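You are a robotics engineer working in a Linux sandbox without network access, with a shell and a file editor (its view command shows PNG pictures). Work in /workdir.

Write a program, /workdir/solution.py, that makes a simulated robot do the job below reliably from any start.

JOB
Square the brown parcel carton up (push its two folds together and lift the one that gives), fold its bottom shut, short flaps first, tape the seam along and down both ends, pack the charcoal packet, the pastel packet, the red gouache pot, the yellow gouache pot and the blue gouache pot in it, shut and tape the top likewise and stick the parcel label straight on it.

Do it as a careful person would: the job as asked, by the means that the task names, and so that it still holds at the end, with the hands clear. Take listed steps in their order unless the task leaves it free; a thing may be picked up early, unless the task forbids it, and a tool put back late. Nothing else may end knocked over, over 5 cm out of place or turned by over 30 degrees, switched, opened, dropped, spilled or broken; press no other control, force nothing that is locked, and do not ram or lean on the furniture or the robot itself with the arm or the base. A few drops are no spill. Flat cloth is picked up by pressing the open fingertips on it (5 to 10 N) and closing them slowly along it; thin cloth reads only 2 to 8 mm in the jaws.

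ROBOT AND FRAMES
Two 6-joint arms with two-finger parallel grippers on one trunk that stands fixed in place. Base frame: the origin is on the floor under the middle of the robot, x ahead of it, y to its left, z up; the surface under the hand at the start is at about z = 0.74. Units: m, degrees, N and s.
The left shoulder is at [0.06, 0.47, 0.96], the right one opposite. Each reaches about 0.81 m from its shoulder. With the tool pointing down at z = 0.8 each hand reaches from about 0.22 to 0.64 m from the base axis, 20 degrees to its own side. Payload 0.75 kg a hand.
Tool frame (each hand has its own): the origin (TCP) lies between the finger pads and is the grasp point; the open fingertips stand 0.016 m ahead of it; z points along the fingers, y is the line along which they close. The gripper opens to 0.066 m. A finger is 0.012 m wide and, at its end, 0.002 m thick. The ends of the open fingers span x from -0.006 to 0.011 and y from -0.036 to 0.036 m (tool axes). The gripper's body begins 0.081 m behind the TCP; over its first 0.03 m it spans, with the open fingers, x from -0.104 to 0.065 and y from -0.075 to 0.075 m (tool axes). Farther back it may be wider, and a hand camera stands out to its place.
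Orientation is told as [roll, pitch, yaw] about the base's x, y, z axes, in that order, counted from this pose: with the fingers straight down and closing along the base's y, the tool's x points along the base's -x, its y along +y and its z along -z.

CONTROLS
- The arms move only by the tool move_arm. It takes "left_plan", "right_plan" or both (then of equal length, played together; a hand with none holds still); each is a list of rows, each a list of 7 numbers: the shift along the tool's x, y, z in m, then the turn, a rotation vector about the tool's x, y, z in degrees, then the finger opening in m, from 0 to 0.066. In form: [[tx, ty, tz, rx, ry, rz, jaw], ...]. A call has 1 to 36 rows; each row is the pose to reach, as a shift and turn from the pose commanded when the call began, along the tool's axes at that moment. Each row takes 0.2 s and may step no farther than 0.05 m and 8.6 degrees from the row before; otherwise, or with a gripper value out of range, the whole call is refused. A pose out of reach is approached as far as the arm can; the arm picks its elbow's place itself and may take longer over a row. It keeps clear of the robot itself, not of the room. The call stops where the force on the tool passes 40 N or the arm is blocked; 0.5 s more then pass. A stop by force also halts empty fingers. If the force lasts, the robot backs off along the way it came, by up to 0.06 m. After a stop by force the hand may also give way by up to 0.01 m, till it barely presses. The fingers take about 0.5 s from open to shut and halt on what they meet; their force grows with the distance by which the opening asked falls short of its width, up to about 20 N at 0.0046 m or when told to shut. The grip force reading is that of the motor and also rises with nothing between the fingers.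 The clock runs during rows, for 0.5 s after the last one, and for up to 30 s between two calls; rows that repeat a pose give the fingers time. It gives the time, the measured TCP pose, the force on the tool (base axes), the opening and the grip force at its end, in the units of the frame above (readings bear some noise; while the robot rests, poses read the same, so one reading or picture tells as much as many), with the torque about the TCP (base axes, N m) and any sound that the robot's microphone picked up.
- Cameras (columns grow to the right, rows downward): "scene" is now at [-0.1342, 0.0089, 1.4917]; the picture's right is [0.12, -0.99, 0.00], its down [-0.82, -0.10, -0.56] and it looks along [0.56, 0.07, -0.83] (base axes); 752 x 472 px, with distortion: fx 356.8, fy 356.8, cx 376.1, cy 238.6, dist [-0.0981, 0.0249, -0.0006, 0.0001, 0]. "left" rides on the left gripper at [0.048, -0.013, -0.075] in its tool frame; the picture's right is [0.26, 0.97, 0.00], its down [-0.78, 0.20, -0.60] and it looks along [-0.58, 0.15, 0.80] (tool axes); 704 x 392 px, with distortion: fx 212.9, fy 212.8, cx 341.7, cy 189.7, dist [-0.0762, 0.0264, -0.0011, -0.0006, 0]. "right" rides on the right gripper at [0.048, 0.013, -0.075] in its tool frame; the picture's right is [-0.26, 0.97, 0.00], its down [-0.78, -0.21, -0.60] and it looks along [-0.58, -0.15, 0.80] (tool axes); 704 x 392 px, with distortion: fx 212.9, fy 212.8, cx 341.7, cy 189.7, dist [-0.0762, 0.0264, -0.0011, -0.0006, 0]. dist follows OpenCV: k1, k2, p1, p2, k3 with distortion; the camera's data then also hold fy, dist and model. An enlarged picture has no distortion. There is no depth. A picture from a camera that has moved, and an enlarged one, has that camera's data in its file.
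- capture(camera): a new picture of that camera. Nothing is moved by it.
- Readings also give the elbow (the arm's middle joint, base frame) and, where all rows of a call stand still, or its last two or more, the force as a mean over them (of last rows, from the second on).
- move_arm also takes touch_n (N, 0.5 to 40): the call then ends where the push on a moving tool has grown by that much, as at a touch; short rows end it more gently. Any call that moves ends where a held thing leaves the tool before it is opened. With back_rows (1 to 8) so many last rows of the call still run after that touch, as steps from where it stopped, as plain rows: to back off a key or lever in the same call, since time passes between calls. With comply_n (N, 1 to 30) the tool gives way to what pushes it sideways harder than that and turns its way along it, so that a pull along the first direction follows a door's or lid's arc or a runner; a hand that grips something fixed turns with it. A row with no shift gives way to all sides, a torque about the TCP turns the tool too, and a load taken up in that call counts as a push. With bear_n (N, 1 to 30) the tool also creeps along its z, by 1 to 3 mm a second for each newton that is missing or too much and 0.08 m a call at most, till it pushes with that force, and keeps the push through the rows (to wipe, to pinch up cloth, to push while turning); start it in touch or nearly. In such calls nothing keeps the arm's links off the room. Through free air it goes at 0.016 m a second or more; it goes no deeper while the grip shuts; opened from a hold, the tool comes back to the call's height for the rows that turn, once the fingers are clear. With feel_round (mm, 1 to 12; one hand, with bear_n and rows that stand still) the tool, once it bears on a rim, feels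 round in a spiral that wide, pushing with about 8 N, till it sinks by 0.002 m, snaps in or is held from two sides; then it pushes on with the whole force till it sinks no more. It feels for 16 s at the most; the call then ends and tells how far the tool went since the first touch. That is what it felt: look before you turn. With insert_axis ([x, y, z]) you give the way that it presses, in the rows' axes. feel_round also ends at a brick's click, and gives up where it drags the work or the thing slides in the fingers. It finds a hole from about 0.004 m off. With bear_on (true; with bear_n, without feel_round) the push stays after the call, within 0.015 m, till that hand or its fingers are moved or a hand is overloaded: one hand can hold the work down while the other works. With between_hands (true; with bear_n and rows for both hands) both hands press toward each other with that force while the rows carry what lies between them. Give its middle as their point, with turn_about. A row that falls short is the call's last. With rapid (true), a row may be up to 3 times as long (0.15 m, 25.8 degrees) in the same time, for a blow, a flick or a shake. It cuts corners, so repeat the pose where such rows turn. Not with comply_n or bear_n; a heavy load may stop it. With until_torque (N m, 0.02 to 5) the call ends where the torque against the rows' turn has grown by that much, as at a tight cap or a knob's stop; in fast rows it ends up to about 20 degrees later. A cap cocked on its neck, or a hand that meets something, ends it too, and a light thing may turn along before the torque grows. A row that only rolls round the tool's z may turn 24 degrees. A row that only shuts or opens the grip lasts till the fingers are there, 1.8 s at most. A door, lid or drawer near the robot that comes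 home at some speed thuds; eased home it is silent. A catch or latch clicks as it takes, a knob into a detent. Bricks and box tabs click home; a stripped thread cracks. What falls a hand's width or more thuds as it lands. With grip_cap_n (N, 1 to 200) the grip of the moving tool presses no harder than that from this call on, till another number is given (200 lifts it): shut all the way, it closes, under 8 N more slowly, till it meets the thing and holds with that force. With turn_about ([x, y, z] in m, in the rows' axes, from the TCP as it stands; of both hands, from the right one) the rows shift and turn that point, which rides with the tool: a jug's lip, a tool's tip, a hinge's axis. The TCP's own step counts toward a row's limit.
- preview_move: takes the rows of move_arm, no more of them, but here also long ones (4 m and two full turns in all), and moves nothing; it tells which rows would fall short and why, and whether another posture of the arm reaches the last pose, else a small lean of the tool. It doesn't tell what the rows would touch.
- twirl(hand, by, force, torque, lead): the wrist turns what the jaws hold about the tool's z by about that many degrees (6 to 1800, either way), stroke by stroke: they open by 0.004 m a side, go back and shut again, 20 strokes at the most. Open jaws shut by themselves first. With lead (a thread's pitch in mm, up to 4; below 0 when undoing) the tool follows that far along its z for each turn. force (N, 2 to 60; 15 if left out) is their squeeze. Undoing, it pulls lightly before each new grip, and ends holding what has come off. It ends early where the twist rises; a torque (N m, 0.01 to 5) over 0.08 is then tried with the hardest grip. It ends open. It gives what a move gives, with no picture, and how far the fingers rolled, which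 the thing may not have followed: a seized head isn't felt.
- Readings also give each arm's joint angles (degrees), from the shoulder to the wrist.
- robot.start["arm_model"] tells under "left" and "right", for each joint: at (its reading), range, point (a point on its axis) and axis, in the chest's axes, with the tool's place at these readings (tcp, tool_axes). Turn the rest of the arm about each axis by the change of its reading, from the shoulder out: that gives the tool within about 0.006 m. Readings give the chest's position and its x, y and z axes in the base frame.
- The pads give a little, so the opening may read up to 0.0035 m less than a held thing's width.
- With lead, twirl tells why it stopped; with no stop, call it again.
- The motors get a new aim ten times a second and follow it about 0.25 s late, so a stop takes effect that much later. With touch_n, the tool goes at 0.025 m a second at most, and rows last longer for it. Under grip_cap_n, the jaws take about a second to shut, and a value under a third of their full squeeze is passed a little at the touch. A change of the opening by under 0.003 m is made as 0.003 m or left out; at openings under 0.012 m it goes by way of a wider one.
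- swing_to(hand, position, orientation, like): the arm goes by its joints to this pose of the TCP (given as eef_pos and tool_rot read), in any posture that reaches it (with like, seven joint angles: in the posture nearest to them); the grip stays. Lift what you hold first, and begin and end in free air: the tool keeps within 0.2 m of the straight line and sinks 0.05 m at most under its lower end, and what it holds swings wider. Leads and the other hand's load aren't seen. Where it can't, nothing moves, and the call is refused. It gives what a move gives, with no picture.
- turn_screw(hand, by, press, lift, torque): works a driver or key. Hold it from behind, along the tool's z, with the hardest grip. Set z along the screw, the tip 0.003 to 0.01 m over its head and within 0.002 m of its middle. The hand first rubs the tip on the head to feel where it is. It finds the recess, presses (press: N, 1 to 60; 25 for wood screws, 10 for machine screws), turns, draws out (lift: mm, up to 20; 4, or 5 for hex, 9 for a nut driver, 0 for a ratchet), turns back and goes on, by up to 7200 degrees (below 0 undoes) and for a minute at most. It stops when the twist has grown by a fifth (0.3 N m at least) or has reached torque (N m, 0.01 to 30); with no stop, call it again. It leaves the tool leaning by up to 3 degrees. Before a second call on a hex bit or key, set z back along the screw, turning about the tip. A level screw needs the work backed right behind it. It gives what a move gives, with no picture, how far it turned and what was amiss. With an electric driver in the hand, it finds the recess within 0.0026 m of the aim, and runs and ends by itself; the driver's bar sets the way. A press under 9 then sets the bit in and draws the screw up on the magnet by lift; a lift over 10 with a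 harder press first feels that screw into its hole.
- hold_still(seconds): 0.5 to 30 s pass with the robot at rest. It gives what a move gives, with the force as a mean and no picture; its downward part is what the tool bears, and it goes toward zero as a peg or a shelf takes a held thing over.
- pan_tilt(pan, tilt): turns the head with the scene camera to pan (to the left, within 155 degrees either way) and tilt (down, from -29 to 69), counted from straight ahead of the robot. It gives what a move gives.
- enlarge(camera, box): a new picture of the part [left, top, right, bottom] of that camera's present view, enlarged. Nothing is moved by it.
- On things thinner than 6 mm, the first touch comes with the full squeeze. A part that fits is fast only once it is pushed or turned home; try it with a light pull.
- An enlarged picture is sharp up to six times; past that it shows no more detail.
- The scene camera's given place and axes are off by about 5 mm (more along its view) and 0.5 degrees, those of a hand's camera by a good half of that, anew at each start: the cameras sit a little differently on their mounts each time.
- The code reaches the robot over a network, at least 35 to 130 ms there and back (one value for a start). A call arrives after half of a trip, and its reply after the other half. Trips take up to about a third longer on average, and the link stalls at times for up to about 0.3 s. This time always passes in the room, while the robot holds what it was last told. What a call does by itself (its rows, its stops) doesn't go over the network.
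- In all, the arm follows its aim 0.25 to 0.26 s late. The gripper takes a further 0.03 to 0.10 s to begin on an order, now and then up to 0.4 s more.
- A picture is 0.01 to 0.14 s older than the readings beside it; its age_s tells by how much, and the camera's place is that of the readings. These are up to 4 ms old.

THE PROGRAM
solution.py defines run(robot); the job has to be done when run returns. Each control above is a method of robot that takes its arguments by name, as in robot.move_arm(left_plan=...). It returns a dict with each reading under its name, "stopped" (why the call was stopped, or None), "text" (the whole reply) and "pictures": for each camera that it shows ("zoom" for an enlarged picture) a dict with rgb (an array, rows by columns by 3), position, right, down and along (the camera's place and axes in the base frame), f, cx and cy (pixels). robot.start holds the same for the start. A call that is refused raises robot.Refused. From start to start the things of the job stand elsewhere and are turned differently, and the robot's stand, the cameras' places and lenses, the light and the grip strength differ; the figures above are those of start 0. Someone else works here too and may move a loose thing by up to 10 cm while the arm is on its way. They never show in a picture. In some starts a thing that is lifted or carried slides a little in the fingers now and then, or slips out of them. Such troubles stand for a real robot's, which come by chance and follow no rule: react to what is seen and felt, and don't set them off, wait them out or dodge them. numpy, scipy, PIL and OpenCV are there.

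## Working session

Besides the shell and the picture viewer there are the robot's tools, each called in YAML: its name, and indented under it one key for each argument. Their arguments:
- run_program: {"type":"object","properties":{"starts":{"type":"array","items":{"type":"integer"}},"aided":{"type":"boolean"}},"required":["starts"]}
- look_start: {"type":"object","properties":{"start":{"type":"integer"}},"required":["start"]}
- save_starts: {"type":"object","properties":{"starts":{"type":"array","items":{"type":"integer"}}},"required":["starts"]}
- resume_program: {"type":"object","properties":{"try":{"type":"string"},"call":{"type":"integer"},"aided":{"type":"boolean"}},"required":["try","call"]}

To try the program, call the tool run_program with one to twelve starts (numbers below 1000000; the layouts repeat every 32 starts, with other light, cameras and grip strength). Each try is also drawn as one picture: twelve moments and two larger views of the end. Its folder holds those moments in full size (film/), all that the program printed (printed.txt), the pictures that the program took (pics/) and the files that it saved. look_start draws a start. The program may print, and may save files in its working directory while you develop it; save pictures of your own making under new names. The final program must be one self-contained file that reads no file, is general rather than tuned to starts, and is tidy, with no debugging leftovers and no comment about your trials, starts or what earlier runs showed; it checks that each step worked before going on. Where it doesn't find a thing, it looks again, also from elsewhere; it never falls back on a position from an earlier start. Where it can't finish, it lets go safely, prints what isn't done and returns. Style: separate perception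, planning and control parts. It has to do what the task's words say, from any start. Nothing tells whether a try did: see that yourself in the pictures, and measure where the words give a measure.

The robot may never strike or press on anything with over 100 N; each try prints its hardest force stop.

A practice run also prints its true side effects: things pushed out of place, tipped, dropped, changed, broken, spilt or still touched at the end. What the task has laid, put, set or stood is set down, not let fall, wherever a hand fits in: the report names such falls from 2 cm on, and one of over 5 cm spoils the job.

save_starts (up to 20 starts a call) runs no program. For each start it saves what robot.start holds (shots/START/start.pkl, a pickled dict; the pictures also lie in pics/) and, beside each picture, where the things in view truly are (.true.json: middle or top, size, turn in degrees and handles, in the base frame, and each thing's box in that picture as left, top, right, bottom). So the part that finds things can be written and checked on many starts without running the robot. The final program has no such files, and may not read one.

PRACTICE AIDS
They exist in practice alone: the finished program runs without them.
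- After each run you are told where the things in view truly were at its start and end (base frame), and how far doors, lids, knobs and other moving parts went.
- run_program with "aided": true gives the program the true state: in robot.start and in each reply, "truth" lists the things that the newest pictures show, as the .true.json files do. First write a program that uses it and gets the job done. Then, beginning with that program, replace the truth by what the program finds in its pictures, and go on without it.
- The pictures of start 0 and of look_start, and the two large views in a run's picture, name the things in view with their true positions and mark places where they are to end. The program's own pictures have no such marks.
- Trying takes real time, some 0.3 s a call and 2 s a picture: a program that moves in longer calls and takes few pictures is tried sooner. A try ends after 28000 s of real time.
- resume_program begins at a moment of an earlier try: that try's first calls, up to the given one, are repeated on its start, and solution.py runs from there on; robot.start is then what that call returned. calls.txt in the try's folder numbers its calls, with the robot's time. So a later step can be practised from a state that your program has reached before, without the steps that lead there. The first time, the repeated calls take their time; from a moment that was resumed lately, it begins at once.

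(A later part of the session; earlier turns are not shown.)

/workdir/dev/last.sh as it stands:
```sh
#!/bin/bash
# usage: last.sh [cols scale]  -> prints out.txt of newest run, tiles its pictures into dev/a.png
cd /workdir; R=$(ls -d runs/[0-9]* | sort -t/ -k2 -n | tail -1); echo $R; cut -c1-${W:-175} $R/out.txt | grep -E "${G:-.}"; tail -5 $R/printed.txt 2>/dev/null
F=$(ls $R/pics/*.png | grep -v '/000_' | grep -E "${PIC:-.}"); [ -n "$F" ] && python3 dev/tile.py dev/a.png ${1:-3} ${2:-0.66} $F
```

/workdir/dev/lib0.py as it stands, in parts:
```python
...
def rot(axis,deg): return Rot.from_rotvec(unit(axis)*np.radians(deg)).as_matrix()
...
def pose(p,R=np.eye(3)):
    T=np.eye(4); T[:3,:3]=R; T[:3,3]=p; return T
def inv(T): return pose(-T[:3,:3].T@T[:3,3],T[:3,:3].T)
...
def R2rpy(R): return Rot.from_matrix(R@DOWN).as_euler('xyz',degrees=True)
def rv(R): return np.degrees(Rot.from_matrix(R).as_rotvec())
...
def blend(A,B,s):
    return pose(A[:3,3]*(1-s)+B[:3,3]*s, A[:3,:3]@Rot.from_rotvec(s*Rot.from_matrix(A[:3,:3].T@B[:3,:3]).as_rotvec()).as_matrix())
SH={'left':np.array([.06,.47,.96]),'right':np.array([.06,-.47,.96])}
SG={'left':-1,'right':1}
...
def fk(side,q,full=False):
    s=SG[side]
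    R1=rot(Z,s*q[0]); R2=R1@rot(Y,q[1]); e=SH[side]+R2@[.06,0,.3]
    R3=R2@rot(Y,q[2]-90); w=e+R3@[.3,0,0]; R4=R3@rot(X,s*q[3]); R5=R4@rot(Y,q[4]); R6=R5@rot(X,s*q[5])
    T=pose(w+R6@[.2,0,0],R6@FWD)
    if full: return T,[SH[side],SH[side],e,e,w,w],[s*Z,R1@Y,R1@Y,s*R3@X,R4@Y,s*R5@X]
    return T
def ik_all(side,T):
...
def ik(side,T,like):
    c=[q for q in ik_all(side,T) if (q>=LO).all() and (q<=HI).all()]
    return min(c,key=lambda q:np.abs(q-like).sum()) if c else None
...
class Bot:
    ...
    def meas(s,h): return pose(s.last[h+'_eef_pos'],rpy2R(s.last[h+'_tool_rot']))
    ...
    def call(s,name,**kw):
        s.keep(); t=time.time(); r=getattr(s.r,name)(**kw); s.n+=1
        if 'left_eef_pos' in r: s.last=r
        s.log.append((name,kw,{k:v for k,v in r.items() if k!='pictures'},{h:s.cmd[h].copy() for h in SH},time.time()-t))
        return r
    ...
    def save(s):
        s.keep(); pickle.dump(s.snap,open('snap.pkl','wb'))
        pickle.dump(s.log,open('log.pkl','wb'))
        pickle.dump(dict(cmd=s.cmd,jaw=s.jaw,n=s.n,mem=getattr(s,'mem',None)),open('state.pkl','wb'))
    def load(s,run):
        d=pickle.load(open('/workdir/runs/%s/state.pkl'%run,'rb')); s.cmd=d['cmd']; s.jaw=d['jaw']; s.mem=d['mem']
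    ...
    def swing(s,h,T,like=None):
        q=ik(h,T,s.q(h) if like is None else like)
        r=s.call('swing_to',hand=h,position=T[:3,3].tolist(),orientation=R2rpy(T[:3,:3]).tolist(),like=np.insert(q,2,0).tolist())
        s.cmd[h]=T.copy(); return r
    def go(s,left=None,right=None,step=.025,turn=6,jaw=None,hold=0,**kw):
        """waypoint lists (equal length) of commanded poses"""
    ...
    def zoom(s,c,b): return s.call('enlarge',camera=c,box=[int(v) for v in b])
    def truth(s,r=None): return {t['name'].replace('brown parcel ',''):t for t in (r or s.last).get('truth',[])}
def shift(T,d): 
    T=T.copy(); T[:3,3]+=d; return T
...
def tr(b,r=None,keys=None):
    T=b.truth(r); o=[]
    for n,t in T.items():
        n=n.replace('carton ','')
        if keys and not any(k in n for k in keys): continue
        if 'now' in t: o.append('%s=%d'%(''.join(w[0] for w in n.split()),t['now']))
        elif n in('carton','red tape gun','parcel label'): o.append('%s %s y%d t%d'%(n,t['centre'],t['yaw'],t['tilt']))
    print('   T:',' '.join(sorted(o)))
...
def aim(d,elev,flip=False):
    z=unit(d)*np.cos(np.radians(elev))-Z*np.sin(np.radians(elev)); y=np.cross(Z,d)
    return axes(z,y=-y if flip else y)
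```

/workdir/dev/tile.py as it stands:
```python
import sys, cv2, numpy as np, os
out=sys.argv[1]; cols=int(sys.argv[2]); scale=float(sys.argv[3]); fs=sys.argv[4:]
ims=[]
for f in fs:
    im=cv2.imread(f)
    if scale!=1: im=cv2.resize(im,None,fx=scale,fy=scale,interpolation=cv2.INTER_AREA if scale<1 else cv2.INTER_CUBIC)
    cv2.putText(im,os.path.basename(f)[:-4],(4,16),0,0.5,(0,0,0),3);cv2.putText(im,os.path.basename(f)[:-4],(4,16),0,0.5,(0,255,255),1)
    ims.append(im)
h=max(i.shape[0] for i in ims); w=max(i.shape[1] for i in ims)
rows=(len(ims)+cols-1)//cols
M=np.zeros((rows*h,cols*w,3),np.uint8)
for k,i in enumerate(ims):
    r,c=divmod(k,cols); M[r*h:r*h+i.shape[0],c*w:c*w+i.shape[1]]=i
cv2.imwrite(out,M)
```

View /workdir/dev/a.png

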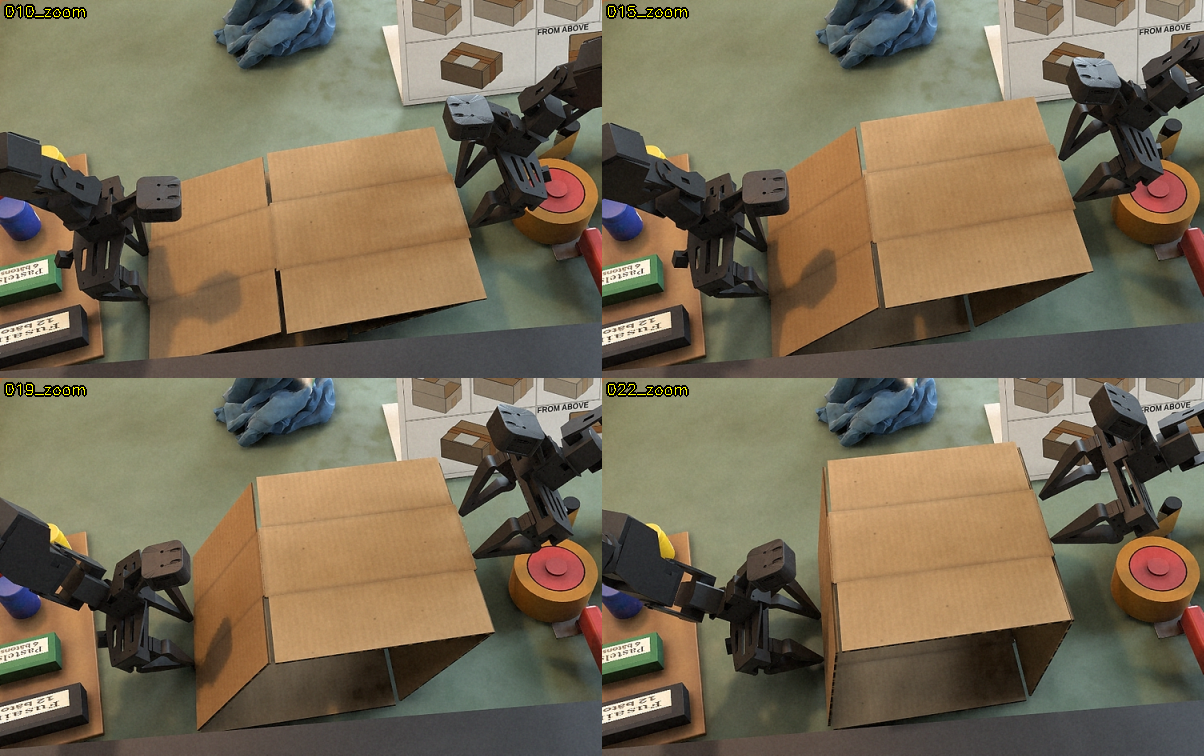

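```bash
cd /workdir
cat > solution.py <<'E'
import sys; sys.path.insert(0,'/workdir/dev')
from lib0 import *
def run(robot):
    b=Bot(robot); t0=time.time(); rng=np.random.default_rng(int(abs(robot.start['left_eef_pos'][0])*1e4)); D=[]
    try:
        def samp(h):
            while True:
                q=rng.uniform([-10,-25,50,-100,-60,-120],[35,45,135,100,100,120]); T=fk(h,q); p=T[:3,3]
                if abs(q[4])>15 and .95<p[2]<1.2 and .22<p[0]<.5 and -SG[h]*p[1]>.2 and -SG[h]*p[1]<.5 and T[2,2]<.3: return q,T
        for rep in range(5):
            for h in SH:
                q,T=samp(h); b.swing(h,T,like=q)
            for h in SH: D.append((h,'swing',ik(h,b.cmd[h],b.q(h)),b.meas(h),b.q(h),b.last[h+'_wrist_force'],b.last[h+'_wrist_torque']))
            Q={h:ik(h,b.cmd[h],b.q(h)) for h in SH}; Q0=copy.deepcopy(Q)
            for k in range(8):
                Q={h:Q0[h]+rng.uniform(-1,1,6)*[4,4,4,8,6,8] for h in SH}
                b.go(**{h:fk(h,Q[h]) for h in SH},step=.012 if k%2 else .035,turn=3 if k%2 else 8,hold=(k//2)%2*2)
                for h in SH: D.append((h,'go%d'%(k%4),Q[h],b.meas(h),b.q(h),b.last[h+'_wrist_force'],b.last[h+'_wrist_torque']))
    finally:
        b.save(); pickle.dump(D,open('D.pkl','wb')); print(time.time()-t0)
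E
```

```text
(no output)
```

run_program:
  starts: [3,4,1]

```text
start 3: the program ran to its end; ended at 86 s after 50 calls; force stops 0; side effects: none; picture: runs/007_start3/film.png
truly, at the start (base frame, m): brown parcel carton middle [0.348, 0.133, 0.742], turned -85.0 degrees; charcoal packet middle [0.249, 0.374, 0.76], turned 102.0 degrees; brown parcel carton inside top [0.303, 0.129, 0.828], turned -85.0 degrees; pastel packet middle [0.332, 0.392, 0.759], turned 102.0 degrees; red gouache pot middle [0.484, 0.471, 0.774], turned 102.0 degrees; yellow gouache pot middle [0.503, 0.383, 0.774], turned 102.0 degrees; blue gouache pot middle [0.42, 0.411, 0.774], turned 102.0 degrees; parcel label middle [0.424, -0.48, 0.815], turned -74.0 degrees; label feeder middle [0.449, -0.473, 0.777], turned -74.0 degrees; red tape gun middle [0.353, -0.305, 0.769], turned 6.0 degrees; parcel goods board middle [0.371, 0.4, 0.744], turned 102.0 degrees; brown parcel carton left top flap middle [0.434, 0.176, 0.749], turned to 0.0 degrees (shut 90.0, open 0.0); carton leaflet middle [0.718, -0.321, 0.873], turned -86.0 degrees; small canvas middle [0.63, 0.72, 0.869], turned -3.0 degrees; brown parcel carton left wall middle [0.345, 0.168, 0.749], turned to 2.0 degrees (shut 90.0, open 0.0); brown parcel carton front top flap middle [0.441, 0.141, 0.742], turned to 0.0 degrees (shut 90.0, open 0.0)
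truly, at the end (base frame, m): brown parcel carton middle [0.348, 0.133, 0.742], turned -85.0 degrees; charcoal packet middle [0.249, 0.374, 0.76], turned 102.0 degrees; brown parcel carton inside top [0.303, 0.129, 0.828], turned -85.0 degrees; pastel packet middle [0.332, 0.392, 0.759], turned 102.0 degrees; red gouache pot middle [0.484, 0.471, 0.774], turned 102.0 degrees; yellow gouache pot middle [0.503, 0.383, 0.774], turned 102.0 degrees; blue gouache pot middle [0.42, 0.411, 0.774], turned 102.0 degrees; parcel label middle [0.424, -0.48, 0.815], turned -74.0 degrees; red tape gun middle [0.353, -0.305, 0.769], turned 6.0 degrees; brown parcel carton right bottom flap middle [0.276, -0.079, 0.745], turned to -0.0 degrees (shut 90.0, open 0.0); label feeder middle [0.449, -0.473, 0.777], turned -74.0 degrees; brown parcel carton back bottom flap middle [0.269, -0.045, 0.752], turned to 0.0 degrees (shut 90.0, open 0.0); brown parcel carton back wall middle [0.363, -0.036, 0.752], turned to 178.0 degrees (shut 90.0, open 0.0); parcel goods board middle [0.371, 0.4, 0.744], turned 102.0 degrees; brown parcel carton right top flap middle [0.456, -0.063, 0.745], turned to -0.0 degrees (shut 90.0, open 0.0); brown parcel carton back top flap middle [0.456, -0.028, 0.752], turned to 0.0 degrees (shut 90.0, open 0.0)
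truly, parts that move: brown parcel carton left top flap turns from 90 (shut) to 0 (open) degrees: 0 at the start, 0 to 0 on the way, 0 at the end; brown parcel carton left wall turns from 90 (shut) to 0 (open) degrees: 2 at the start, 2 to 2 on the way, 2 at the end; brown parcel carton front top flap turns from 90 (shut) to 0 (open) degrees: 0 at the start, 0 to 0 on the way, 0 at the end; brown parcel carton left bottom flap turns from 90 (shut) to 0 (open) degrees: 0 at the start, 0 to 0 on the way, 0 at the end; brown parcel carton front bottom flap turns from 90 (shut) to 0 (open) degrees: 0 at the start, 0 to 0 on the way, 0 at the end; brown parcel carton back top flap turns from 90 (shut) to 0 (open) degrees: 0 at the start, 0 to 0 on the way, 0 at the end; brown parcel carton right top flap turns from 90 (shut) to 0 (open) degrees: -0 at the start, -0 to -0 on the way, -0 at the end; brown parcel carton right wall turns from 90 (shut) to 0 (open) degrees: 2 at the start, 2 to 2 on the way, 2 at the end

start 4: the program ran to its end; ended at 91 s after 50 calls; force stops 0; side effects: none; picture: runs/007_start4/film.png
truly, at the start (base frame, m): brown parcel carton middle [0.349, 0.134, 0.742], turned -87.0 degrees; charcoal packet middle [0.512, 0.368, 0.76], turned -101.0 degrees; brown parcel carton inside top [0.304, 0.132, 0.828], turned -87.0 degrees; pastel packet middle [0.428, 0.385, 0.759], turned -101.0 degrees; red gouache pot middle [0.258, 0.372, 0.774], turned -101.0 degrees; yellow gouache pot middle [0.275, 0.461, 0.774], turned -101.0 degrees; blue gouache pot middle [0.34, 0.402, 0.774], turned -101.0 degrees; parcel label middle [0.382, -0.424, 0.815], turned -89.0 degrees; label feeder middle [0.408, -0.424, 0.777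], turned -89.0 degrees; parcel goods board middle [0.389, 0.392, 0.744], turned -101.0 degrees; red tape gun middle [0.331, -0.23, 0.769], turned 5.0 degrees; brown parcel carton left wall middle [0.347, 0.169, 0.749], turned to 2.0 degrees (shut 90.0, open 0.0); brown parcel carton left bottom flap middle [0.257, 0.165, 0.749], turned to 0.0 degrees (shut 90.0, open 0.0); brown parcel carton left top flap middle [0.437, 0.173, 0.749], turned to 0.0 degrees (shut 90.0, open 0.0); brown parcel carton front bottom flap middle [0.255, 0.129, 0.742], turned to 0.0 degrees (shut 90.0, open 0.0); brown parcel carton front top flap middle [0.442, 0.138, 0.742], turned to 0.0 degrees (shut 90.0, open 0.0)
truly, at the end (base frame, m): brown parcel carton middle [0.349, 0.134, 0.742], turned -87.0 degrees; charcoal packet middle [0.512, 0.368, 0.76], turned -101.0 degrees; brown parcel carton inside top [0.304, 0.132, 0.828], turned -87.0 degrees; pastel packet middle [0.428, 0.385, 0.759], turned -101.0 degrees; red gouache pot middle [0.258, 0.372, 0.774], turned -101.0 degrees; yellow gouache pot middle [0.275, 0.461, 0.774], turned -101.0 degrees; blue gouache pot middle [0.34, 0.402, 0.774], turned -101.0 degrees; parcel label middle [0.382, -0.424, 0.815], turned -89.0 degrees; label feeder middle [0.408, -0.424, 0.777], turned -89.0 degrees; carton leaflet middle [0.722, -0.283, 0.873], turned -84.0 degrees; brown parcel carton left top flap middle [0.437, 0.173, 0.749], turned to 0.0 degrees (shut 90.0, open 0.0); brown parcel carton front top flap middle [0.442, 0.138, 0.742], turned to 0.0 degrees (shut 90.0, open 0.0); brown parcel carton left wall middle [0.347, 0.169, 0.749], turned to 2.0 degrees (shut 90.0, open 0.0); red tape gun middle [0.331, -0.23, 0.769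], turned 5.0 degrees; brown parcel carton left bottom flap middle [0.257, 0.165, 0.749], turned to 0.0 degrees (shut 90.0, open 0.0); brown parcel carton front bottom flap middle [0.255, 0.129, 0.742], turned to 0.0 degrees (shut 90.0, open 0.0)
truly, parts that move: brown parcel carton left wall turns from 90 (shut) to 0 (open) degrees: 2 at the start, 2 to 2 on the way, 2 at the end; brown parcel carton left bottom flap turns from 90 (shut) to 0 (open) degrees: 0 at the start, 0 to 0 on the way, 0 at the end; brown parcel carton left top flap turns from 90 (shut) to 0 (open) degrees: 0 at the start, 0 to 0 on the way, 0 at the end; brown parcel carton front bottom flap turns from 90 (shut) to 0 (open) degrees: 0 at the start, 0 to 0 on the way, 0 at the end; brown parcel carton front top flap turns from 90 (shut) to 0 (open) degrees: 0 at the start, 0 to 0 on the way, 0 at the end; brown parcel carton back wall turns from 90 (shut) to 0 (open) degrees: 178 at the start, 178 to 178 on the way, 178 at the end; brown parcel carton back bottom flap turns from 90 (shut) to 0 (open) degrees: 0 at the start, 0 to 0 on the way, 0 at the end; brown parcel carton right top flap turns from 90 (shut) to 0 (open) degrees: -0 at the start, -0 to -0 on the way, -0 at the end

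start 1: the program ran to its end; ended at 84 s after 50 calls; force stops 0; side effects: none; picture: runs/007_start1/film.png
truly, at the start (base frame, m): brown parcel carton middle [0.402, 0.136, 0.742], turned -91.0 degrees; charcoal packet middle [0.321, 0.366, 0.76], turned 102.0 degrees; brown parcel carton inside top [0.358, 0.137, 0.828], turned -91.0 degrees; pastel packet middle [0.404, 0.384, 0.759], turned 102.0 degrees; red gouache pot middle [0.556, 0.462, 0.774], turned 102.0 degrees; yellow gouache pot middle [0.575, 0.374, 0.774], turned 102.0 degrees; blue gouache pot middle [0.492, 0.403, 0.774], turned 102.0 degrees; parcel label middle [0.46, -0.404, 0.815], turned -91.0 degrees; brown parcel carton back wall middle [0.4, -0.034, 0.752], turned to 178.0 degrees (shut 90.0, open 0.0); brown parcel carton back bottom flap middle [0.306, -0.032, 0.752], turned to 0.0 degrees (shut 90.0, open 0.0); brown parcel carton back top flap middle [0.493, -0.035, 0.752], turned to 0.0 degrees (shut 90.0, open 0.0); brown parcel carton front bottom flap middle [0.308, 0.138, 0.742], turned to 0.0 degrees (shut 90.0, open 0.0); brown parcel carton left bottom flap middle [0.313, 0.173, 0.749], turned to 0.0 degrees (shut 90.0, open 0.0); brown parcel carton left wall middle [0.403, 0.171, 0.749], turned to 2.0 degrees (shut 90.0, open 0.0); red tape gun middle [0.376, -0.222, 0.769], turned 3.0 degrees; brown parcel carton front top flap middle [0.496, 0.135, 0.742], turned to 0.0 degrees (shut 90.0, open 0.0)
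truly, at the end (base frame, m): brown parcel carton middle [0.402, 0.136, 0.742], turned -91.0 degrees; charcoal packet middle [0.321, 0.366, 0.76], turned 102.0 degrees; brown parcel carton inside top [0.358, 0.137, 0.828], turned -91.0 degrees; pastel packet middle [0.404, 0.384, 0.759], turned 102.0 degrees; red gouache pot middle [0.556, 0.462, 0.774], turned 102.0 degrees; yellow gouache pot middle [0.575, 0.374, 0.774], turned 102.0 degrees; blue gouache pot middle [0.492, 0.403, 0.774], turned 102.0 degrees; parcel label middle [0.46, -0.404, 0.815], turned -91.0 degrees; parcel goods board middle [0.444, 0.392, 0.744], turned 102.0 degrees; brown parcel carton left top flap middle [0.493, 0.17, 0.749], turned to 0.0 degrees (shut 90.0, open 0.0); brown parcel carton left wall middle [0.403, 0.171, 0.749], turned to 2.0 degrees (shut 90.0, open 0.0); brown parcel carton left bottom flap middle [0.313, 0.173, 0.749], turned to 0.0 degrees (shut 90.0, open 0.0); brown parcel carton front top flap middle [0.496, 0.135, 0.742], turned to 0.0 degrees (shut 90.0, open 0.0); red tape gun middle [0.376, -0.222, 0.769], turned 3.0 degrees; label feeder middle [0.486, -0.405, 0.777], turned -91.0 degrees; brown parcel carton front bottom flap middle [0.308, 0.138, 0.742], turned to 0.0 degrees (shut 90.0, open 0.0)
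truly, parts that move: brown parcel carton back wall turns from 90 (shut) to 0 (open) degrees: 178 at the start, 178 to 178 on the way, 178 at the end; brown parcel carton back bottom flap turns from 90 (shut) to 0 (open) degrees: 0 at the start, 0 to 0 on the way, 0 at the end; brown parcel carton back top flap turns from 90 (shut) to 0 (open) degrees: 0 at the start, 0 to 0 on the way, 0 at the end; brown parcel carton front bottom flap turns from 90 (shut) to 0 (open) degrees: 0 at the start, 0 to 0 on the way, 0 at the end; brown parcel carton left bottom flap turns from 90 (shut) to 0 (open) degrees: 0 at the start, 0 to 0 on the way, 0 at the end; brown parcel carton left wall turns from 90 (shut) to 0 (open) degrees: 2 at the start, 2 to 2 on the way, 2 at the end; brown parcel carton front top flap turns from 90 (shut) to 0 (open) degrees: 0 at the start, 0 to 0 on the way, 0 at the end; brown parcel carton left top flap turns from 90 (shut) to 0 (open) degrees: 0 at the start, 0 to 0 on the way, 0 at the end
```

```bash
cd /workdir; ls runs; cat runs/00[789]*/out.txt; cat > dev/fit1.py <<'E'
from lib0 import *
import glob,sys
def jac(h,q):
    T,P,A=fk(h,q,True); return np.array([np.r_[np.cross(a,T[:3,3]-p),a] for p,a in zip(P,A)]).T
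for f in sorted(glob.glob('../runs/*/D.pkl')):
    D=pickle.load(open(f,'rb'))
    for h in SH:
        E=[];Tq=[];S=[];Q=[];K=[];prev=None
        for d in D:
            if d[0]!=h: continue
            q=ik(h,d[3],d[4]); 
            if q is None: q=d[4]
            E.append(d[2]-q); Tq.append(jac(h,q).T@np.r_[d[5],d[6]]); S.append(q-prev if prev is not None else q*0); prev=q; Q.append(q); K.append(d[1])
        E,Tq,S,Q=map(np.array,(E,Tq,S,Q)); print(f,h)
        for j in range(6):
            up=S[:,j]>.3; dn=S[:,j]<-.3
            print(j,'e+ %.2f(%.2f) e- %.2f(%.2f)  tau+ %.2f(%.2f) tau- %.2f(%.2f)'%(E[up,j].mean(),E[up,j].std(),E[dn,j].mean(),E[dn,j].std(),Tq[up,j].mean(),Tq[up,j].std(),Tq[dn,j].mean(),Tq[dn,j].std()))
E
cd dev; python3 fit1.py
```

```text
002_start1
003_start3
004_start3
005_start3
006_start3
007_start1
007_start3
007_start4
58.69582533836365
60.31966209411621
62.27123951911926
../runs/007_start1/D.pkl left
0 e+ 0.19(0.15) e- -0.13(0.21)  tau+ -0.41(0.71) tau- 0.15(0.76)
1 e+ -0.14(0.22) e- -1.75(0.47)  tau+ -0.60(0.99) tau- 0.82(0.82)
2 e+ 0.07(0.25) e- -0.72(0.24)  tau+ -1.92(0.58) tau- 2.20(0.89)
3 e+ 0.26(0.59) e- -0.20(0.45)  tau+ -0.03(0.47) tau- 0.18(0.45)
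4 e+ 0.33(0.21) e- -0.28(0.27)  tau+ -0.10(1.39) tau- -0.15(1.08)
5 e+ 0.07(0.51) e- -0.03(0.53)  tau+ -0.01(0.04) tau- 0.01(0.03)
../runs/007_start1/D.pkl right
0 e+ 0.20(0.11) e- -0.08(0.14)  tau+ -0.25(0.36) tau- 0.22(0.30)
1 e+ 0.06(0.16) e- -1.61(0.18)  tau+ -0.82(0.87) tau- 1.27(1.18)
2 e+ 0.02(0.12) e- -0.75(0.12)  tau+ -1.86(0.85) tau- 2.13(0.80)
3 e+ 0.02(0.22) e- -0.31(0.46)  tau+ -0.05(0.20) tau- 0.07(0.22)
4 e+ 0.12(0.23) e- -0.36(0.24)  tau+ -0.01(0.87) tau- -0.15(1.10)
5 e+ 0.27(0.39) e- 0.05(0.27)  tau+ 0.00(0.04) tau- -0.00(0.04)
../runs/007_start3/D.pkl left
0 e+ 0.15(0.14) e- -0.21(0.13)  tau+ -0.44(0.60) tau- 0.36(0.86)
1 e+ 0.01(0.22) e- -1.58(0.46)  tau+ -0.72(0.68) tau- 1.45(1.18)
2 e+ 0.09(0.15) e- -0.86(0.18)  tau+ -2.06(0.69) tau- 2.31(0.45)
3 e+ 0.26(0.41) e- -0.21(0.45)  tau+ -0.10(0.55) tau- 0.03(0.50)
4 e+ 0.24(0.19) e- -0.29(0.18)  tau+ -0.24(1.07) tau- 0.18(1.06)
5 e+ 0.15(0.34) e- -0.23(0.34)  tau+ -0.02(0.05) tau- 0.01(0.05)
../runs/007_start3/D.pkl right
0 e+ 0.26(0.14) e- -0.25(0.17)  tau+ -0.31(0.79) tau- 0.16(0.48)
1 e+ -0.05(0.18) e- -1.69(0.23)  tau+ -0.89(1.06) tau- 1.44(1.08)
2 e+ 0.08(0.22) e- -0.86(0.23)  tau+ -2.20(0.83) tau- 2.30(0.73)
3 e+ 0.26(0.24) e- -0.01(0.39)  tau+ -0.07(0.51) tau- -0.00(0.47)
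4 e+ 0.23(0.26) e- -0.37(0.32)  tau+ -0.12(1.36) tau- 0.13(1.21)
5 e+ 0.22(0.30) e- -0.17(0.43)  tau+ -0.03(0.05) tau- 0.01(0.05)
../runs/007_start4/D.pkl left
0 e+ 0.13(0.15) e- -0.16(0.14)  tau+ -0.07(0.35) tau- -0.11(0.55)
1 e+ -0.05(0.21) e- -1.66(0.32)  tau+ -0.74(0.66) tau- 1.39(0.77)
2 e+ -0.00(0.20) e- -0.77(0.26)  tau+ -1.44(0.80) tau- 1.75(0.73)
3 e+ 0.17(0.45) e- -0.07(0.32)  tau+ 0.07(0.36) tau- 0.04(0.44)
4 e+ 0.27(0.19) e- -0.18(0.23)  tau+ -0.07(1.00) tau- -0.21(1.01)
5 e+ 0.23(0.35) e- -0.17(0.34)  tau+ -0.02(0.04) tau- 0.01(0.03)
../runs/007_start4/D.pkl right
0 e+ 0.14(0.09) e- -0.14(0.13)  tau+ -0.17(1.39) tau- 0.14(1.13)
1 e+ -0.10(0.13) e- -1.76(0.54)  tau+ -0.82(0.64) tau- 1.71(0.79)
2 e+ 0.10(0.16) e- -0.83(0.14)  tau+ -1.41(0.35) tau- 2.02(0.51)
3 e+ 0.18(0.33) e- -0.14(0.38)  tau+ -0.16(0.79) tau- 0.06(0.71)
4 e+ 0.22(0.20) e- -0.18(0.22)  tau+ -0.29(1.31) tau- 0.10(1.16)
5 e+ 0.11(0.24) e- -0.19(0.29)  tau+ -0.03(0.04) tau- 0.02(0.04)
```

```bash
cd /workdir/dev; cat > fit2.py <<'E'
from lib0 import *
import glob,sys
def grav(h,q):
    T,P,A=fk(h,q,True); e,w=P[2],P[4]; t=T[:3,3]
    pts=[(.5*(P[0]+e),1,1.),(.5*(e+w),2,1.),(w+.45*(t-w),5,1.)]
    return np.array([[np.cross(A[j],p-P[j])@(-Z) if j<=k else 0 for p,k,m in pts] for j in range(6)])
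R=[]
for f in sorted(glob.glob('../runs/007*/D.pkl')):
    D=pickle.load(open(f,'rb'))
    for h in SH:
        prev=None
        for d in D:
            if d[0]!=h: continue
            q=ik(h,d[3],d[4])
            if q is None: q=d[4]
            if prev is not None: R.append((f[-12:-6]+h[0],d[1],d[2]-q,q-prev,grav(h,q),q,q-d[4]))
            prev=q
print('ik-read',np.std([r[6] for r in R],0))
for j in range(6):
    S=[r for r in R if abs(r[3][j])>.8 and r[1]!='swing']
    y=np.array([r[2][j] for r in S]); s=np.array([np.sign(r[3][j]) for r in S]); G=np.array([r[4][j] for r in S])
    A=np.column_stack([s,G,np.ones(len(s))]); c=np.linalg.lstsq(A,y,rcond=None)[0]; res=y-A@c
    g=G@[.8,.7,1.]
    A2=np.column_stack([s,g,s*abs(g),np.ones(len(s))]); c2=np.linalg.lstsq(A2,y,rcond=None)[0]; res2=y-A2@c2
    print(j,c.round(2),'sd %.3f mad %.3f'%(res.std(),np.median(abs(res))),c2.round(2),'sd %.3f mad %.3f'%(res2.std(),np.median(abs(res2))),'g',g.min().round(2),g.max().round(2))
    print('    kind',{k:round(float((res2*s)[[r[1]==k for r in S]].mean()),2) for k in('go0','go1','go2','go3')},' arm',{k:round(float(np.median((res2*s)[[r[0]==k for r in S]])),2) for k in sorted(set(r[0] for r in S))})
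print([ (r[2].round(1).tolist()) for r in R if r[1]=='swing'][:8])
E
python3 fit2.py
```

```text
ik-read [0.0481 0.0439 0.0551 0.1181 0.0644 0.1167]
0 [0.17 0.   0.   0.   0.  ] sd 0.162 mad 0.105 [0.17 0.   0.   0.  ] sd 0.162 mad 0.105 g 0.0 0.0
    kind {'go0': 0.03, 'go1': -0.01, 'go2': -0.03, 'go3': 0.01}  arm {'start1l': 0.04, 'start1r': -0.04, 'start3l': 0.01, 'start3r': 0.11, 'start4l': -0.03, 'start4r': -0.0}
1 [ 0.86 -3.25 -0.19 -1.31 -0.33] sd 0.160 mad 0.113 [ 0.64 -1.56  0.46 -0.13] sd 0.152 mad 0.103 g 0.25 0.72
    kind {'go0': 0.02, 'go1': 0.04, 'go2': -0.04, 'go3': -0.01}  arm {'start1l': -0.05, 'start1r': 0.01, 'start3l': 0.01, 'start3r': -0.01, 'start4l': -0.01, 'start4r': -0.05}
2 [ 0.42  0.    1.09 -0.84 -0.27] sd 0.207 mad 0.130 [ 0.18 -0.57  0.61 -0.15] sd 0.204 mad 0.138 g 0.24 0.49
    kind {'go0': 0.0, 'go1': 0.05, 'go2': -0.02, 'go3': -0.03}  arm {'start1l': 0.03, 'start1r': -0.07, 'start3l': 0.04, 'start3r': 0.07, 'start4l': -0.09, 'start4r': -0.01}
3 [ 0.17 -0.    0.   -4.79 -0.02] sd 0.352 mad 0.141 [ 0.12 -4.76  1.32 -0.02] sd 0.350 mad 0.145 g -0.08 0.08
    kind {'go0': 0.06, 'go1': 0.03, 'go2': -0.09, 'go3': -0.0}  arm {'start1l': 0.03, 'start1r': -0.05, 'start3l': 0.08, 'start3r': 0.04, 'start4l': 0.04, 'start4r': -0.0}
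4 [ 0.25 -0.    0.   -2.75 -0.01] sd 0.206 mad 0.131 [ 0.26 -2.76 -0.13 -0.01] sd 0.206 mad 0.132 g -0.07 0.09
    kind {'go0': 0.02, 'go1': 0.05, 'go2': -0.0, 'go3': -0.06}  arm {'start1l': 0.08, 'start1r': -0.02, 'start3l': -0.0, 'start3r': 0.04, 'start4l': -0.05, 'start4r': -0.04}
5 [0.17 0.   0.   0.   0.03] sd 0.373 mad 0.190 [0.17 0.   0.   0.03] sd 0.373 mad 0.190 g -0.0 0.0
    kind {'go0': 0.08, 'go1': 0.06, 'go2': -0.09, 'go3': -0.06}  arm {'start1l': -0.05, 'start1r': -0.15, 'start3l': 0.05, 'start3r': 0.1, 'start4l': 0.02, 'start4r': -0.06}
[[0.2, -0.3, -0.5, -0.7, 0.1, 0.4], [0.0, -1.6, -0.2, 0.1, 0.0, 0.4], [0.2, -0.1, -0.8, -0.4, 0.1, -0.1], [-0.1, -1.5, -0.1, -0.2, -0.1, 0.1], [-0.2, 0.1, -0.5, 0.3, 0.6, 0.3], [0.3, -0.0, 0.2, 0.5, -0.9, -0.6], [-0.1, -1.8, -0.9, -0.1, 0.2, -0.0], [0.3, -1.5, 0.1, -0.9, -0.5, 0.5]]
```

```bash
cd /workdir
cat > dev/lib1.py <<'E'
from lib0 import *
import lib0
def levers(h,q):
    T,P,A=fk(h,q,True); e,w=P[2],P[4]; t=T[:3,3]; A=np.array(A); P=np.array(P)
    m=lambda p:-np.cross(A,p-P)[:,2]
    return .8*m(.5*(P[0]+e))*[1,1,0,0,0,0]+.7*m(.5*(e+w))*[1,1,1,0,0,0]+m(w+.45*(t-w))
def jac(h,q):
    T,P,A=fk(h,q,True); return np.array([np.r_[np.cross(a,T[:3,3]-p),a] for p,a in zip(P,A)]).T
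def play(h,q):
    g=levers(h,q)
    return g*[0,-1.56,-.57,-4.76,-2.75,0]+[0,-.13,-.15,0,0,0], np.array([.17,.64,.18,.17,.25,.17])+abs(g)*[0,.46,.61,0,0,0]
class Bot(lib0.Bot):
    def __init__(s,robot,resume=None):
        super().__init__(robot,resume)
        if not resume:
            s.mem['want']={h:s.meas(h) for h in SH}; s.mem['lean']={h:np.zeros(6) for h in SH}; s.mem['qw']={h:s.q(h) for h in SH}; s.mem['trim']={h:np.zeros(6) for h in SH}
        s.want,s.lean,s.qw,s.trim=(s.mem[k] for k in('want','lean','qw','trim'))
    def show(s,tag,hs=('left','right')):
        for h in hs:
            M=s.meas(h); C=s.want[h]; L=s.last
            print(f"[{s.n}] {tag} {h[0]} p={M[:3,3].round(3)} e={np.round((M[:3,3]-C[:3,3])*1e3).astype(int)} r={np.round(rv(M[:3,:3]@C[:3,:3].T)).astype(int)} F={np.round(L[h+'_wrist_force']).astype(int)} w={L[h+'_grip_width']*1e3:.1f} g={L[h+'_grip_force']:.0f} q={s.q(h).round().astype(int)}", 'S' if L['stopped'] else '')
    def resync(s,h):
        s.cmd[h]=s.meas(h); s.want[h]=s.meas(h); q=ik(h,s.meas(h),s.q(h)); s.qw[h]=s.q(h) if q is None else q; s.lean[h]=np.zeros(6)
    def swing(s,h,T,like=None):
        q=ik(h,T,s.q(h) if like is None else like); assert q is not None,('no ik',h,T)
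        ln=np.clip((q-s.q(h))/3,-1,1); sag,bb=play(h,q); qc=q+sag+bb*ln+s.trim[h]; C=fk(h,qc)
        r=s.call('swing_to',hand=h,position=C[:3,3].tolist(),orientation=R2rpy(C[:3,:3]).tolist(),like=np.insert(qc,2,0).tolist())
        s.cmd[h]=C; s.want[h]=T.copy(); s.qw[h]=q; s.lean[h]=ln
        if r['stopped']: print('STOP',r['stopped'][:110]); s.resync(h)
        return r
    def go(s,left=None,right=None,step=.025,turn=5.5,jaw=None,hold=0,**kw):
        W={h:([v] if isinstance(v,np.ndarray) else list(v)) for h,v in (('left',left),('right',right)) if v is not None}
        n0=max([len(v) for v in W.values()] or [1])
        for h,j in (jaw or {}).items():
            s.jaw[h]=j
            if h not in W: W[h]=[s.want[h]]*n0
        P={h:[] for h in W}; cur={h:s.want[h] for h in W}
        for k in range(n0):
            n=1
            for h in W:
                D=inv(cur[h])@W[h][k]
                n=max(n,int(np.ceil(np.linalg.norm(D[:3,3])/step-1e-6)),int(np.ceil(np.linalg.norm(rv(D[:3,:3]))/turn-1e-6)))
            for h in W:
                P[h]+=[blend(cur[h],W[h][k],(i+1)/n) for i in range(n)]; cur[h]=W[h][k]
        S={}
        for h in W:
            q,ln,S[h]=s.qw[h],s.lean[h],[]
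            for T in P[h]+[P[h][-1]]*hold:
                qn=ik(h,T,q); assert qn is not None,('no ik',h,T,ik_all(h,T))
                if abs(qn-q).max()>30: print('JUMP',h,q,qn)
                ln=np.clip(ln+(qn-q)/.12,-1,1); q=qn; sag,bb=play(h,q)
                S[h].append((T,q,ln,fk(h,q+sag+bb*ln+s.trim[h])))
        N=len(next(iter(S.values()))); parts=int(np.ceil(N/36)); sz=int(np.ceil(N/parts))
        for a in range(0,N,sz):
            args={}
            for h in W:
                I=inv(s.cmd[h]); rows=[]
                for st in S[h][a:a+sz]:
                    D=I@st[3]; rows.append([*map(float,D[:3,3]),*map(float,rv(D[:3,:3])),float(s.jaw[h])])
                args[h+'_plan']=rows
            r=s.call('move_arm',**args,**kw)
            for h in W: s.want[h],s.qw[h],s.lean[h],s.cmd[h]=S[h][a:a+sz][-1]
            if r['stopped']:
                print('STOP',r['stopped'][:150])
                for h in W: s.resync(h)
                break
        return r
    def fix(s,*hs):
        """take the remaining error as a load and trim it out"""
        for h in hs:
            q=ik(h,s.meas(h),s.qw[h]); s.trim[h]=s.trim[h]+(s.qw[h]-q)
        return s.go(**{h:s.want[h] for h in hs})
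def tip(P,R):
    """pose whose fingertips' middle is at P"""
    return pose(np.asarray(P)-R@[.0025,0,.016],R)
def run_safe(robot,f,resume=None):
    import traceback
    b=Bot(robot,resume)
    try: f(b)
    except Exception: print(traceback.format_exc()[-900:])
    finally: b.save()
E
cat > solution.py <<'E'
import sys; sys.path.insert(0,'/workdir/dev')
from lib1 import *
def main(b):
    c=b.truth()['carton']; u=rot(Z,c['yaw'])@X; C=np.array([*c['centre'][:2],.74])
    A=C-.12*u; M=C+.12*u; B=M+.17*u
    RL=aim(u,75); RR=aim(-u,70)
    b.swing('left',tip(A-.022*u+.07*Z,RL)); r=b.swing('right',tip(B+.022*u+.07*Z,RR))
    gl=tip(A-.022*u+.008*Z,RL); gr=tip(B+.022*u+.007*Z,RR)
    b.go(left=gl,right=gr); b.show('low')
    pre=.004
    def P(th,back=0):
        t=np.radians(th); mv=.17*(1-np.cos(t)); w=np.cos(t)*u+np.sin(t)*Z
        sl=min(mv,.15); el=np.interp(th,[0,35,65,90,110],[75,72,50,34,20]); er=np.interp(th,[0,30,90,110],[70,55,30,20])
        hl=np.interp(th,[0,10,50,90,110],[.008,.008,.012,.025,.04])
        tl=A+sl*u+hl*Z+u*(np.interp(th,[0,30,50,90,110],[0,0,.008,0,-.015])-.008+pre-back)
        tr_=M+sl*u+np.interp(th,[0,20,90],[.17,.168,.155])*w+np.interp(th,[0,10,60],[.002,-.002,0])*Z+u*(.008-pre+back)
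        return tip(tl,aim(u,el)),tip(tr_,aim(-u,er))
    l,r=P(2); b.go(left=l,right=r,step=.008); b.show('in'); tr(b,keys=['wall','carton'])
    th0=2
    for th in (10,25,45,60,-1,75,90,-1,100,110,-1):
        if th<0:
            l,r=P(th0); b.go(left=shift(l,-.02*u),right=shift(r,.045*u),step=.01); b.show('rel'); tr(b,keys=['wall','carton'])
            b.call('hold_still',seconds=2); tr(b,keys=['wall','carton']);  b.zoom('scene',[200,130,480,326]); b.go(left=l,right=r,step=.01); continue
        W=[P(t) for t in np.linspace(th0,th,4)[1:]]; th0=th
        b.go(left=[w[0] for w in W],right=[w[1] for w in W],step=.012); b.show('th%d'%th); tr(b,keys=['wall','carton'])
def run(robot): run_safe(robot,main)
E
```

```text
(no output)
```

run_program:
  starts: [3]
  aided: true

```text
start 3: the program ran to its end; ended at 35 s after 24 calls; force stops 0; side effects: none; picture: runs/008_start3/film.png
truly, at the start (base frame, m): brown parcel carton middle [0.348, 0.133, 0.742], turned -85.0 degrees; charcoal packet middle [0.249, 0.374, 0.76], turned 102.0 degrees; brown parcel carton inside top [0.303, 0.129, 0.828], turned -85.0 degrees; pastel packet middle [0.332, 0.392, 0.759], turned 102.0 degrees; red gouache pot middle [0.484, 0.471, 0.774], turned 102.0 degrees; yellow gouache pot middle [0.503, 0.383, 0.774], turned 102.0 degrees; blue gouache pot middle [0.42, 0.411, 0.774], turned 102.0 degrees; parcel label middle [0.424, -0.48, 0.815], turned -74.0 degrees; label feeder middle [0.449, -0.473, 0.777], turned -74.0 degrees; red tape gun middle [0.353, -0.305, 0.769], turned 6.0 degrees; parcel goods board middle [0.371, 0.4, 0.744], turned 102.0 degrees; brown parcel carton left top flap middle [0.434, 0.176, 0.749], turned to 0.0 degrees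 (shut 90.0, open 0.0); carton leaflet middle [0.718, -0.321, 0.873], turned -86.0 degrees; small canvas middle [0.63, 0.72, 0.869], turned -3.0 degrees; brown parcel carton left wall middle [0.345, 0.168, 0.749], turned to 2.0 degrees (shut 90.0, open 0.0); brown parcel carton front top flap middle [0.441, 0.141, 0.742], turned to 0.0 degrees (shut 90.0, open 0.0)
truly, at the end (base frame, m): brown parcel carton middle [0.35, 0.058, 0.742], turned -88.0 degrees; charcoal packet middle [0.249, 0.374, 0.76], turned 102.0 degrees; brown parcel carton inside top [0.305, 0.057, 0.828], turned -88.0 degrees; pastel packet middle [0.332, 0.392, 0.759], turned 102.0 degrees; red gouache pot middle [0.484, 0.471, 0.774], turned 102.0 degrees; yellow gouache pot middle [0.503, 0.383, 0.774], turned 102.0 degrees; blue gouache pot middle [0.42, 0.411, 0.774], turned 102.0 degrees; parcel label middle [0.424, -0.48, 0.815], turned -74.0 degrees; brown parcel carton left wall middle [0.349, 0.094, 0.749], turned to 2.0 degrees (shut 90.0, open 0.0); brown parcel carton left bottom flap middle [0.259, 0.091, 0.749], turned to 0.0 degrees (shut 90.0, open 0.0); brown parcel carton front bottom flap middle [0.256, 0.055, 0.742], turned to 0.0 degrees (shut 90.0, open 0.0); brown parcel carton left top flap middle [0.439, 0.096, 0.749], turned to 0.0 degrees (shut 90.0, open 0.0); brown parcel carton front top flap middle [0.444, 0.061, 0.742], turned to 0.0 degrees (shut 90.0, open 0.0); brown parcel carton back wall middle [0.355, -0.111, 0.752], turned to 178.0 degrees (shut 90.0, open 0.0); brown parcel carton back top flap middle [0.449, -0.108, 0.752], turned to 0.0 degrees (shut 90.0, open 0.0); brown parcel carton back bottom flap middle [0.261, -0.114, 0.752], turned to 0.0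 degrees (shut 90.0, open 0.0)
truly, parts that move: brown parcel carton left top flap turns from 90 (shut) to 0 (open) degrees: 0 at the start, 0 to 0 on the way, 0 at the end; brown parcel carton left wall turns from 90 (shut) to 0 (open) degrees: 2 at the start, 2 to 2 on the way, 2 at the end; brown parcel carton front top flap turns from 90 (shut) to 0 (open) degrees: 0 at the start, 0 to 0 on the way, 0 at the end; brown parcel carton left bottom flap turns from 90 (shut) to 0 (open) degrees: 0 at the start, 0 to 0 on the way, 0 at the end; brown parcel carton front bottom flap turns from 90 (shut) to 0 (open) degrees: 0 at the start, 0 to 0 on the way, 0 at the end; brown parcel carton right wall turns from 90 (shut) to 0 (open) degrees: 2 at the start, 2 to 2 on the way, 2 at the end; brown parcel carton right top flap turns from 90 (shut) to 0 (open) degrees: -0 at the start, -0 to -0 on the way, -0 at the end; brown parcel carton back wall turns from 90 (shut) to 0 (open) degrees: 178 at the start, 178 to 178 on the way, 178 at the end
```

```bash
cd /workdir; W=120 dev/last.sh 3 0.6
```

```text
runs/008_start3
[3] low l p=[0.337 0.274 0.766] e=[ 1 -2  2] r=[0 0 0] F=[3 0 5] w=66.1 g=0 q=[ 28  20 130  32  24 -86] 
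[3] low r p=[ 0.376 -0.18   0.765] e=[0 1 3] r=[0 0 0] F=[4 0 4] w=66.1 g=0 q=[ 35  31 111  33  33 -88] 
[4] in l p=[0.336 0.26  0.763] e=[-1  2 -1] r=[0 0 0] F=[-7  6  4] w=66.1 g=0 q=[ 30  22 129  31  24 -82] 
[4] in r p=[ 0.374 -0.164  0.764] e=[0 0 1] r=[0 0 0] F=[-7 -6  4] w=66.1 g=0 q=[ 36  32 109  35  32 -87] 
   T: bw=178 carton [0.348, 0.133, 0.742] y-85 t0 lw=2 rw=2
[5] th10 l p=[0.337 0.257 0.763] e=[-1  1 -1] r=[0 0 0] F=[-6  6  6] w=66.1 g=0 q=[ 30  22 128  33  24 -84] 
[5] th10 r p=[ 0.375 -0.163  0.782] e=[ 1  0 -1] r=[0 0 0] F=[ 8  6 -6] w=66.1 g=0 q=[ 35  29 111  40  34 -93] 
   T: bw=178 carton [0.348, 0.129, 0.742] y-85 t0 lw=2 rw=2
[6] th25 l p=[0.337 0.245 0.766] e=[-1  2  0] r=[0 0 0] F=[-6  6  4] w=66.1 g=0 q=[ 32  22 128  35  24 -85] 
[6] th25 r p=[ 0.374 -0.164  0.824] e=[0 0 0] r=[0 0 0] F=[ 8  6 -6] w=66.1 g=0 q=[  32   24  114   50   38 -103] 
   T: bw=178 carton [0.349, 0.122, 0.742] y-86 t0 lw=2 rw=2
[7] th45 l p=[0.343 0.207 0.769] e=[1 1 2] r=[0 0 0] F=[-4  4  8] w=66.1 g=0 q=[  33   24  126   56   24 -103] 
[7] th45 r p=[ 0.374 -0.164  0.867] e=[ 1  0 -1] r=[0 0 0] F=[ 9  6 -4] w=66.1 g=0 q=[  28   19  115   59   45 -110] 
   T: bw=178 carton [0.35, 0.087, 0.742] y-87 t0 lw=2 rw=2
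[8] th60 l p=[0.345 0.174 0.77 ] e=[1 1 0] r=[0 0 0] F=[-7  4  6] w=65.8 g=0 q=[  33   28  126   85   28 -130] 
[8] th60 r p=[ 0.374 -0.166  0.891] e=[ 0 -1 -1] r=[0 0 0] F=[ 9  6 -4] w=66.1 g=0 q=[  26   17  116   65   49 -115] 
   T: bw=178 carton [0.349, 0.064, 0.742] y-88 t0 lw=2 rw=2
[9] rel l p=[0.344 0.192 0.77 ] e=[ 2 -1  0] r=[0 0 0] F=[ 8 -5 -7] w=66.1 g=0 q=[  30   27  128   85   29 -133] 
[9] rel r p=[ 0.379 -0.208  0.892] e=[1 2 1] r=[0 0 0] F=[ 9  4 -5] w=66.1 g=0 q=[  19   15  119   63   54 -119] 
   T: bw=178 carton [0.349, 0.065, 0.742] y-88 t0 lw=2 rw=2
   T: bw=178 carton [0.349, 0.065, 0.742] y-88 t0 lw=2 rw=2
[13] th75 l p=[0.346 0.139 0.772] e=[-1  2 -1] r=[0 0 0] F=[-6  5  6] w=66.1 g=0 q=[  34   32  124  103   35 -146] 
[13] th75 r p=[ 0.375 -0.168  0.904] e=[1 0 1] r=[0 0 0] F=[5 4 0] w=66.1 g=0 q=[  23   16  118   72   53 -122] 
   T: bw=178 carton [0.35, 0.058, 0.742] y-88 t0 lw=2 rw=2
[14] th90 l p=[0.351 0.119 0.778] e=[2 0 2] r=[0 0 0] F=[ 3 -3  4] w=66.1 g=0 q=[  34   36  123  114   44 -157] 
[14] th90 r p=[ 0.374 -0.152  0.905] e=[1 0 0] r=[0 0 0] F=[-9 -4  2] w=66.1 g=0 q=[  24   19  118   80   56 -128] 
   T: bw=178 carton [0.35, 0.058, 0.742] y-88 t0 lw=2 rw=2
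[15] rel l p=[0.348 0.137 0.777] e=[ 1 -2  1] r=[0 0 0] F=[ 6 -5 -9] w=66.1 g=0 q=[  31   35  125  113   46 -158] 
[15] rel r p=[ 0.378 -0.197  0.904] e=[ 1  1 -1] r=[0 0 0] F=[ 9  4 -5] w=66.1 g=0 q=[  17   18  121   77   61 -132] 
   T: bw=178 carton [0.35, 0.058, 0.742] y-88 t0 lw=2 rw=2
   T: bw=178 carton [0.35, 0.058, 0.742] y-88 t0 lw=2 rw=2
[19] th100 l p=[0.35  0.127 0.784] e=[ 1 -1  2] r=[0 0 0] F=[ 4 -2  3] w=66.1 g=0 q=[  31   38  125  118   54 -163] 
[19] th100 r p=[ 0.371 -0.128  0.901] e=[ 0 -1 -1] r=[0 0 0] F=[-8 -4  3] w=66.1 g=0 q=[  26   22  117   88   57 -134] 
   T: bw=178 carton [0.35, 0.058, 0.742] y-88 t0 lw=2 rw=2
[20] th110 l p=[0.35  0.135 0.789] e=[ 2 -1  1] r=[0 0 0] F=[ 4 -3  3] w=66.1 g=0 q=[  28   41  126  119   63 -168] 
[20] th110 r p=[ 0.37  -0.102  0.893] e=[1 0 0] r=[0 0 0] F=[-8 -4  4] w=66.1 g=0 q=[  29   27  115   96   59 -140] 
   T: bw=178 carton [0.35, 0.058, 0.742] y-88 t0 lw=2 rw=2
[21] rel l p=[0.348 0.155 0.788] e=[ 2 -1  0] r=[0 0 0] F=[  6  -4 -10] w=66.1 g=0 q=[  25   40  128  116   64 -169] 
[21] rel r p=[ 0.373 -0.146  0.892] e=[ 0  1 -1] r=[0 0 0] F=[ 8  6 -6] w=66.1 g=0 q=[  23   26  119   92   64 -142] 
   T: bw=178 carton [0.35, 0.058, 0.742] y-88 t0 lw=2 rw=2
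   T: bw=178 carton [0.35, 0.058, 0.742] y-88 t0 lw=2 rw=2
```

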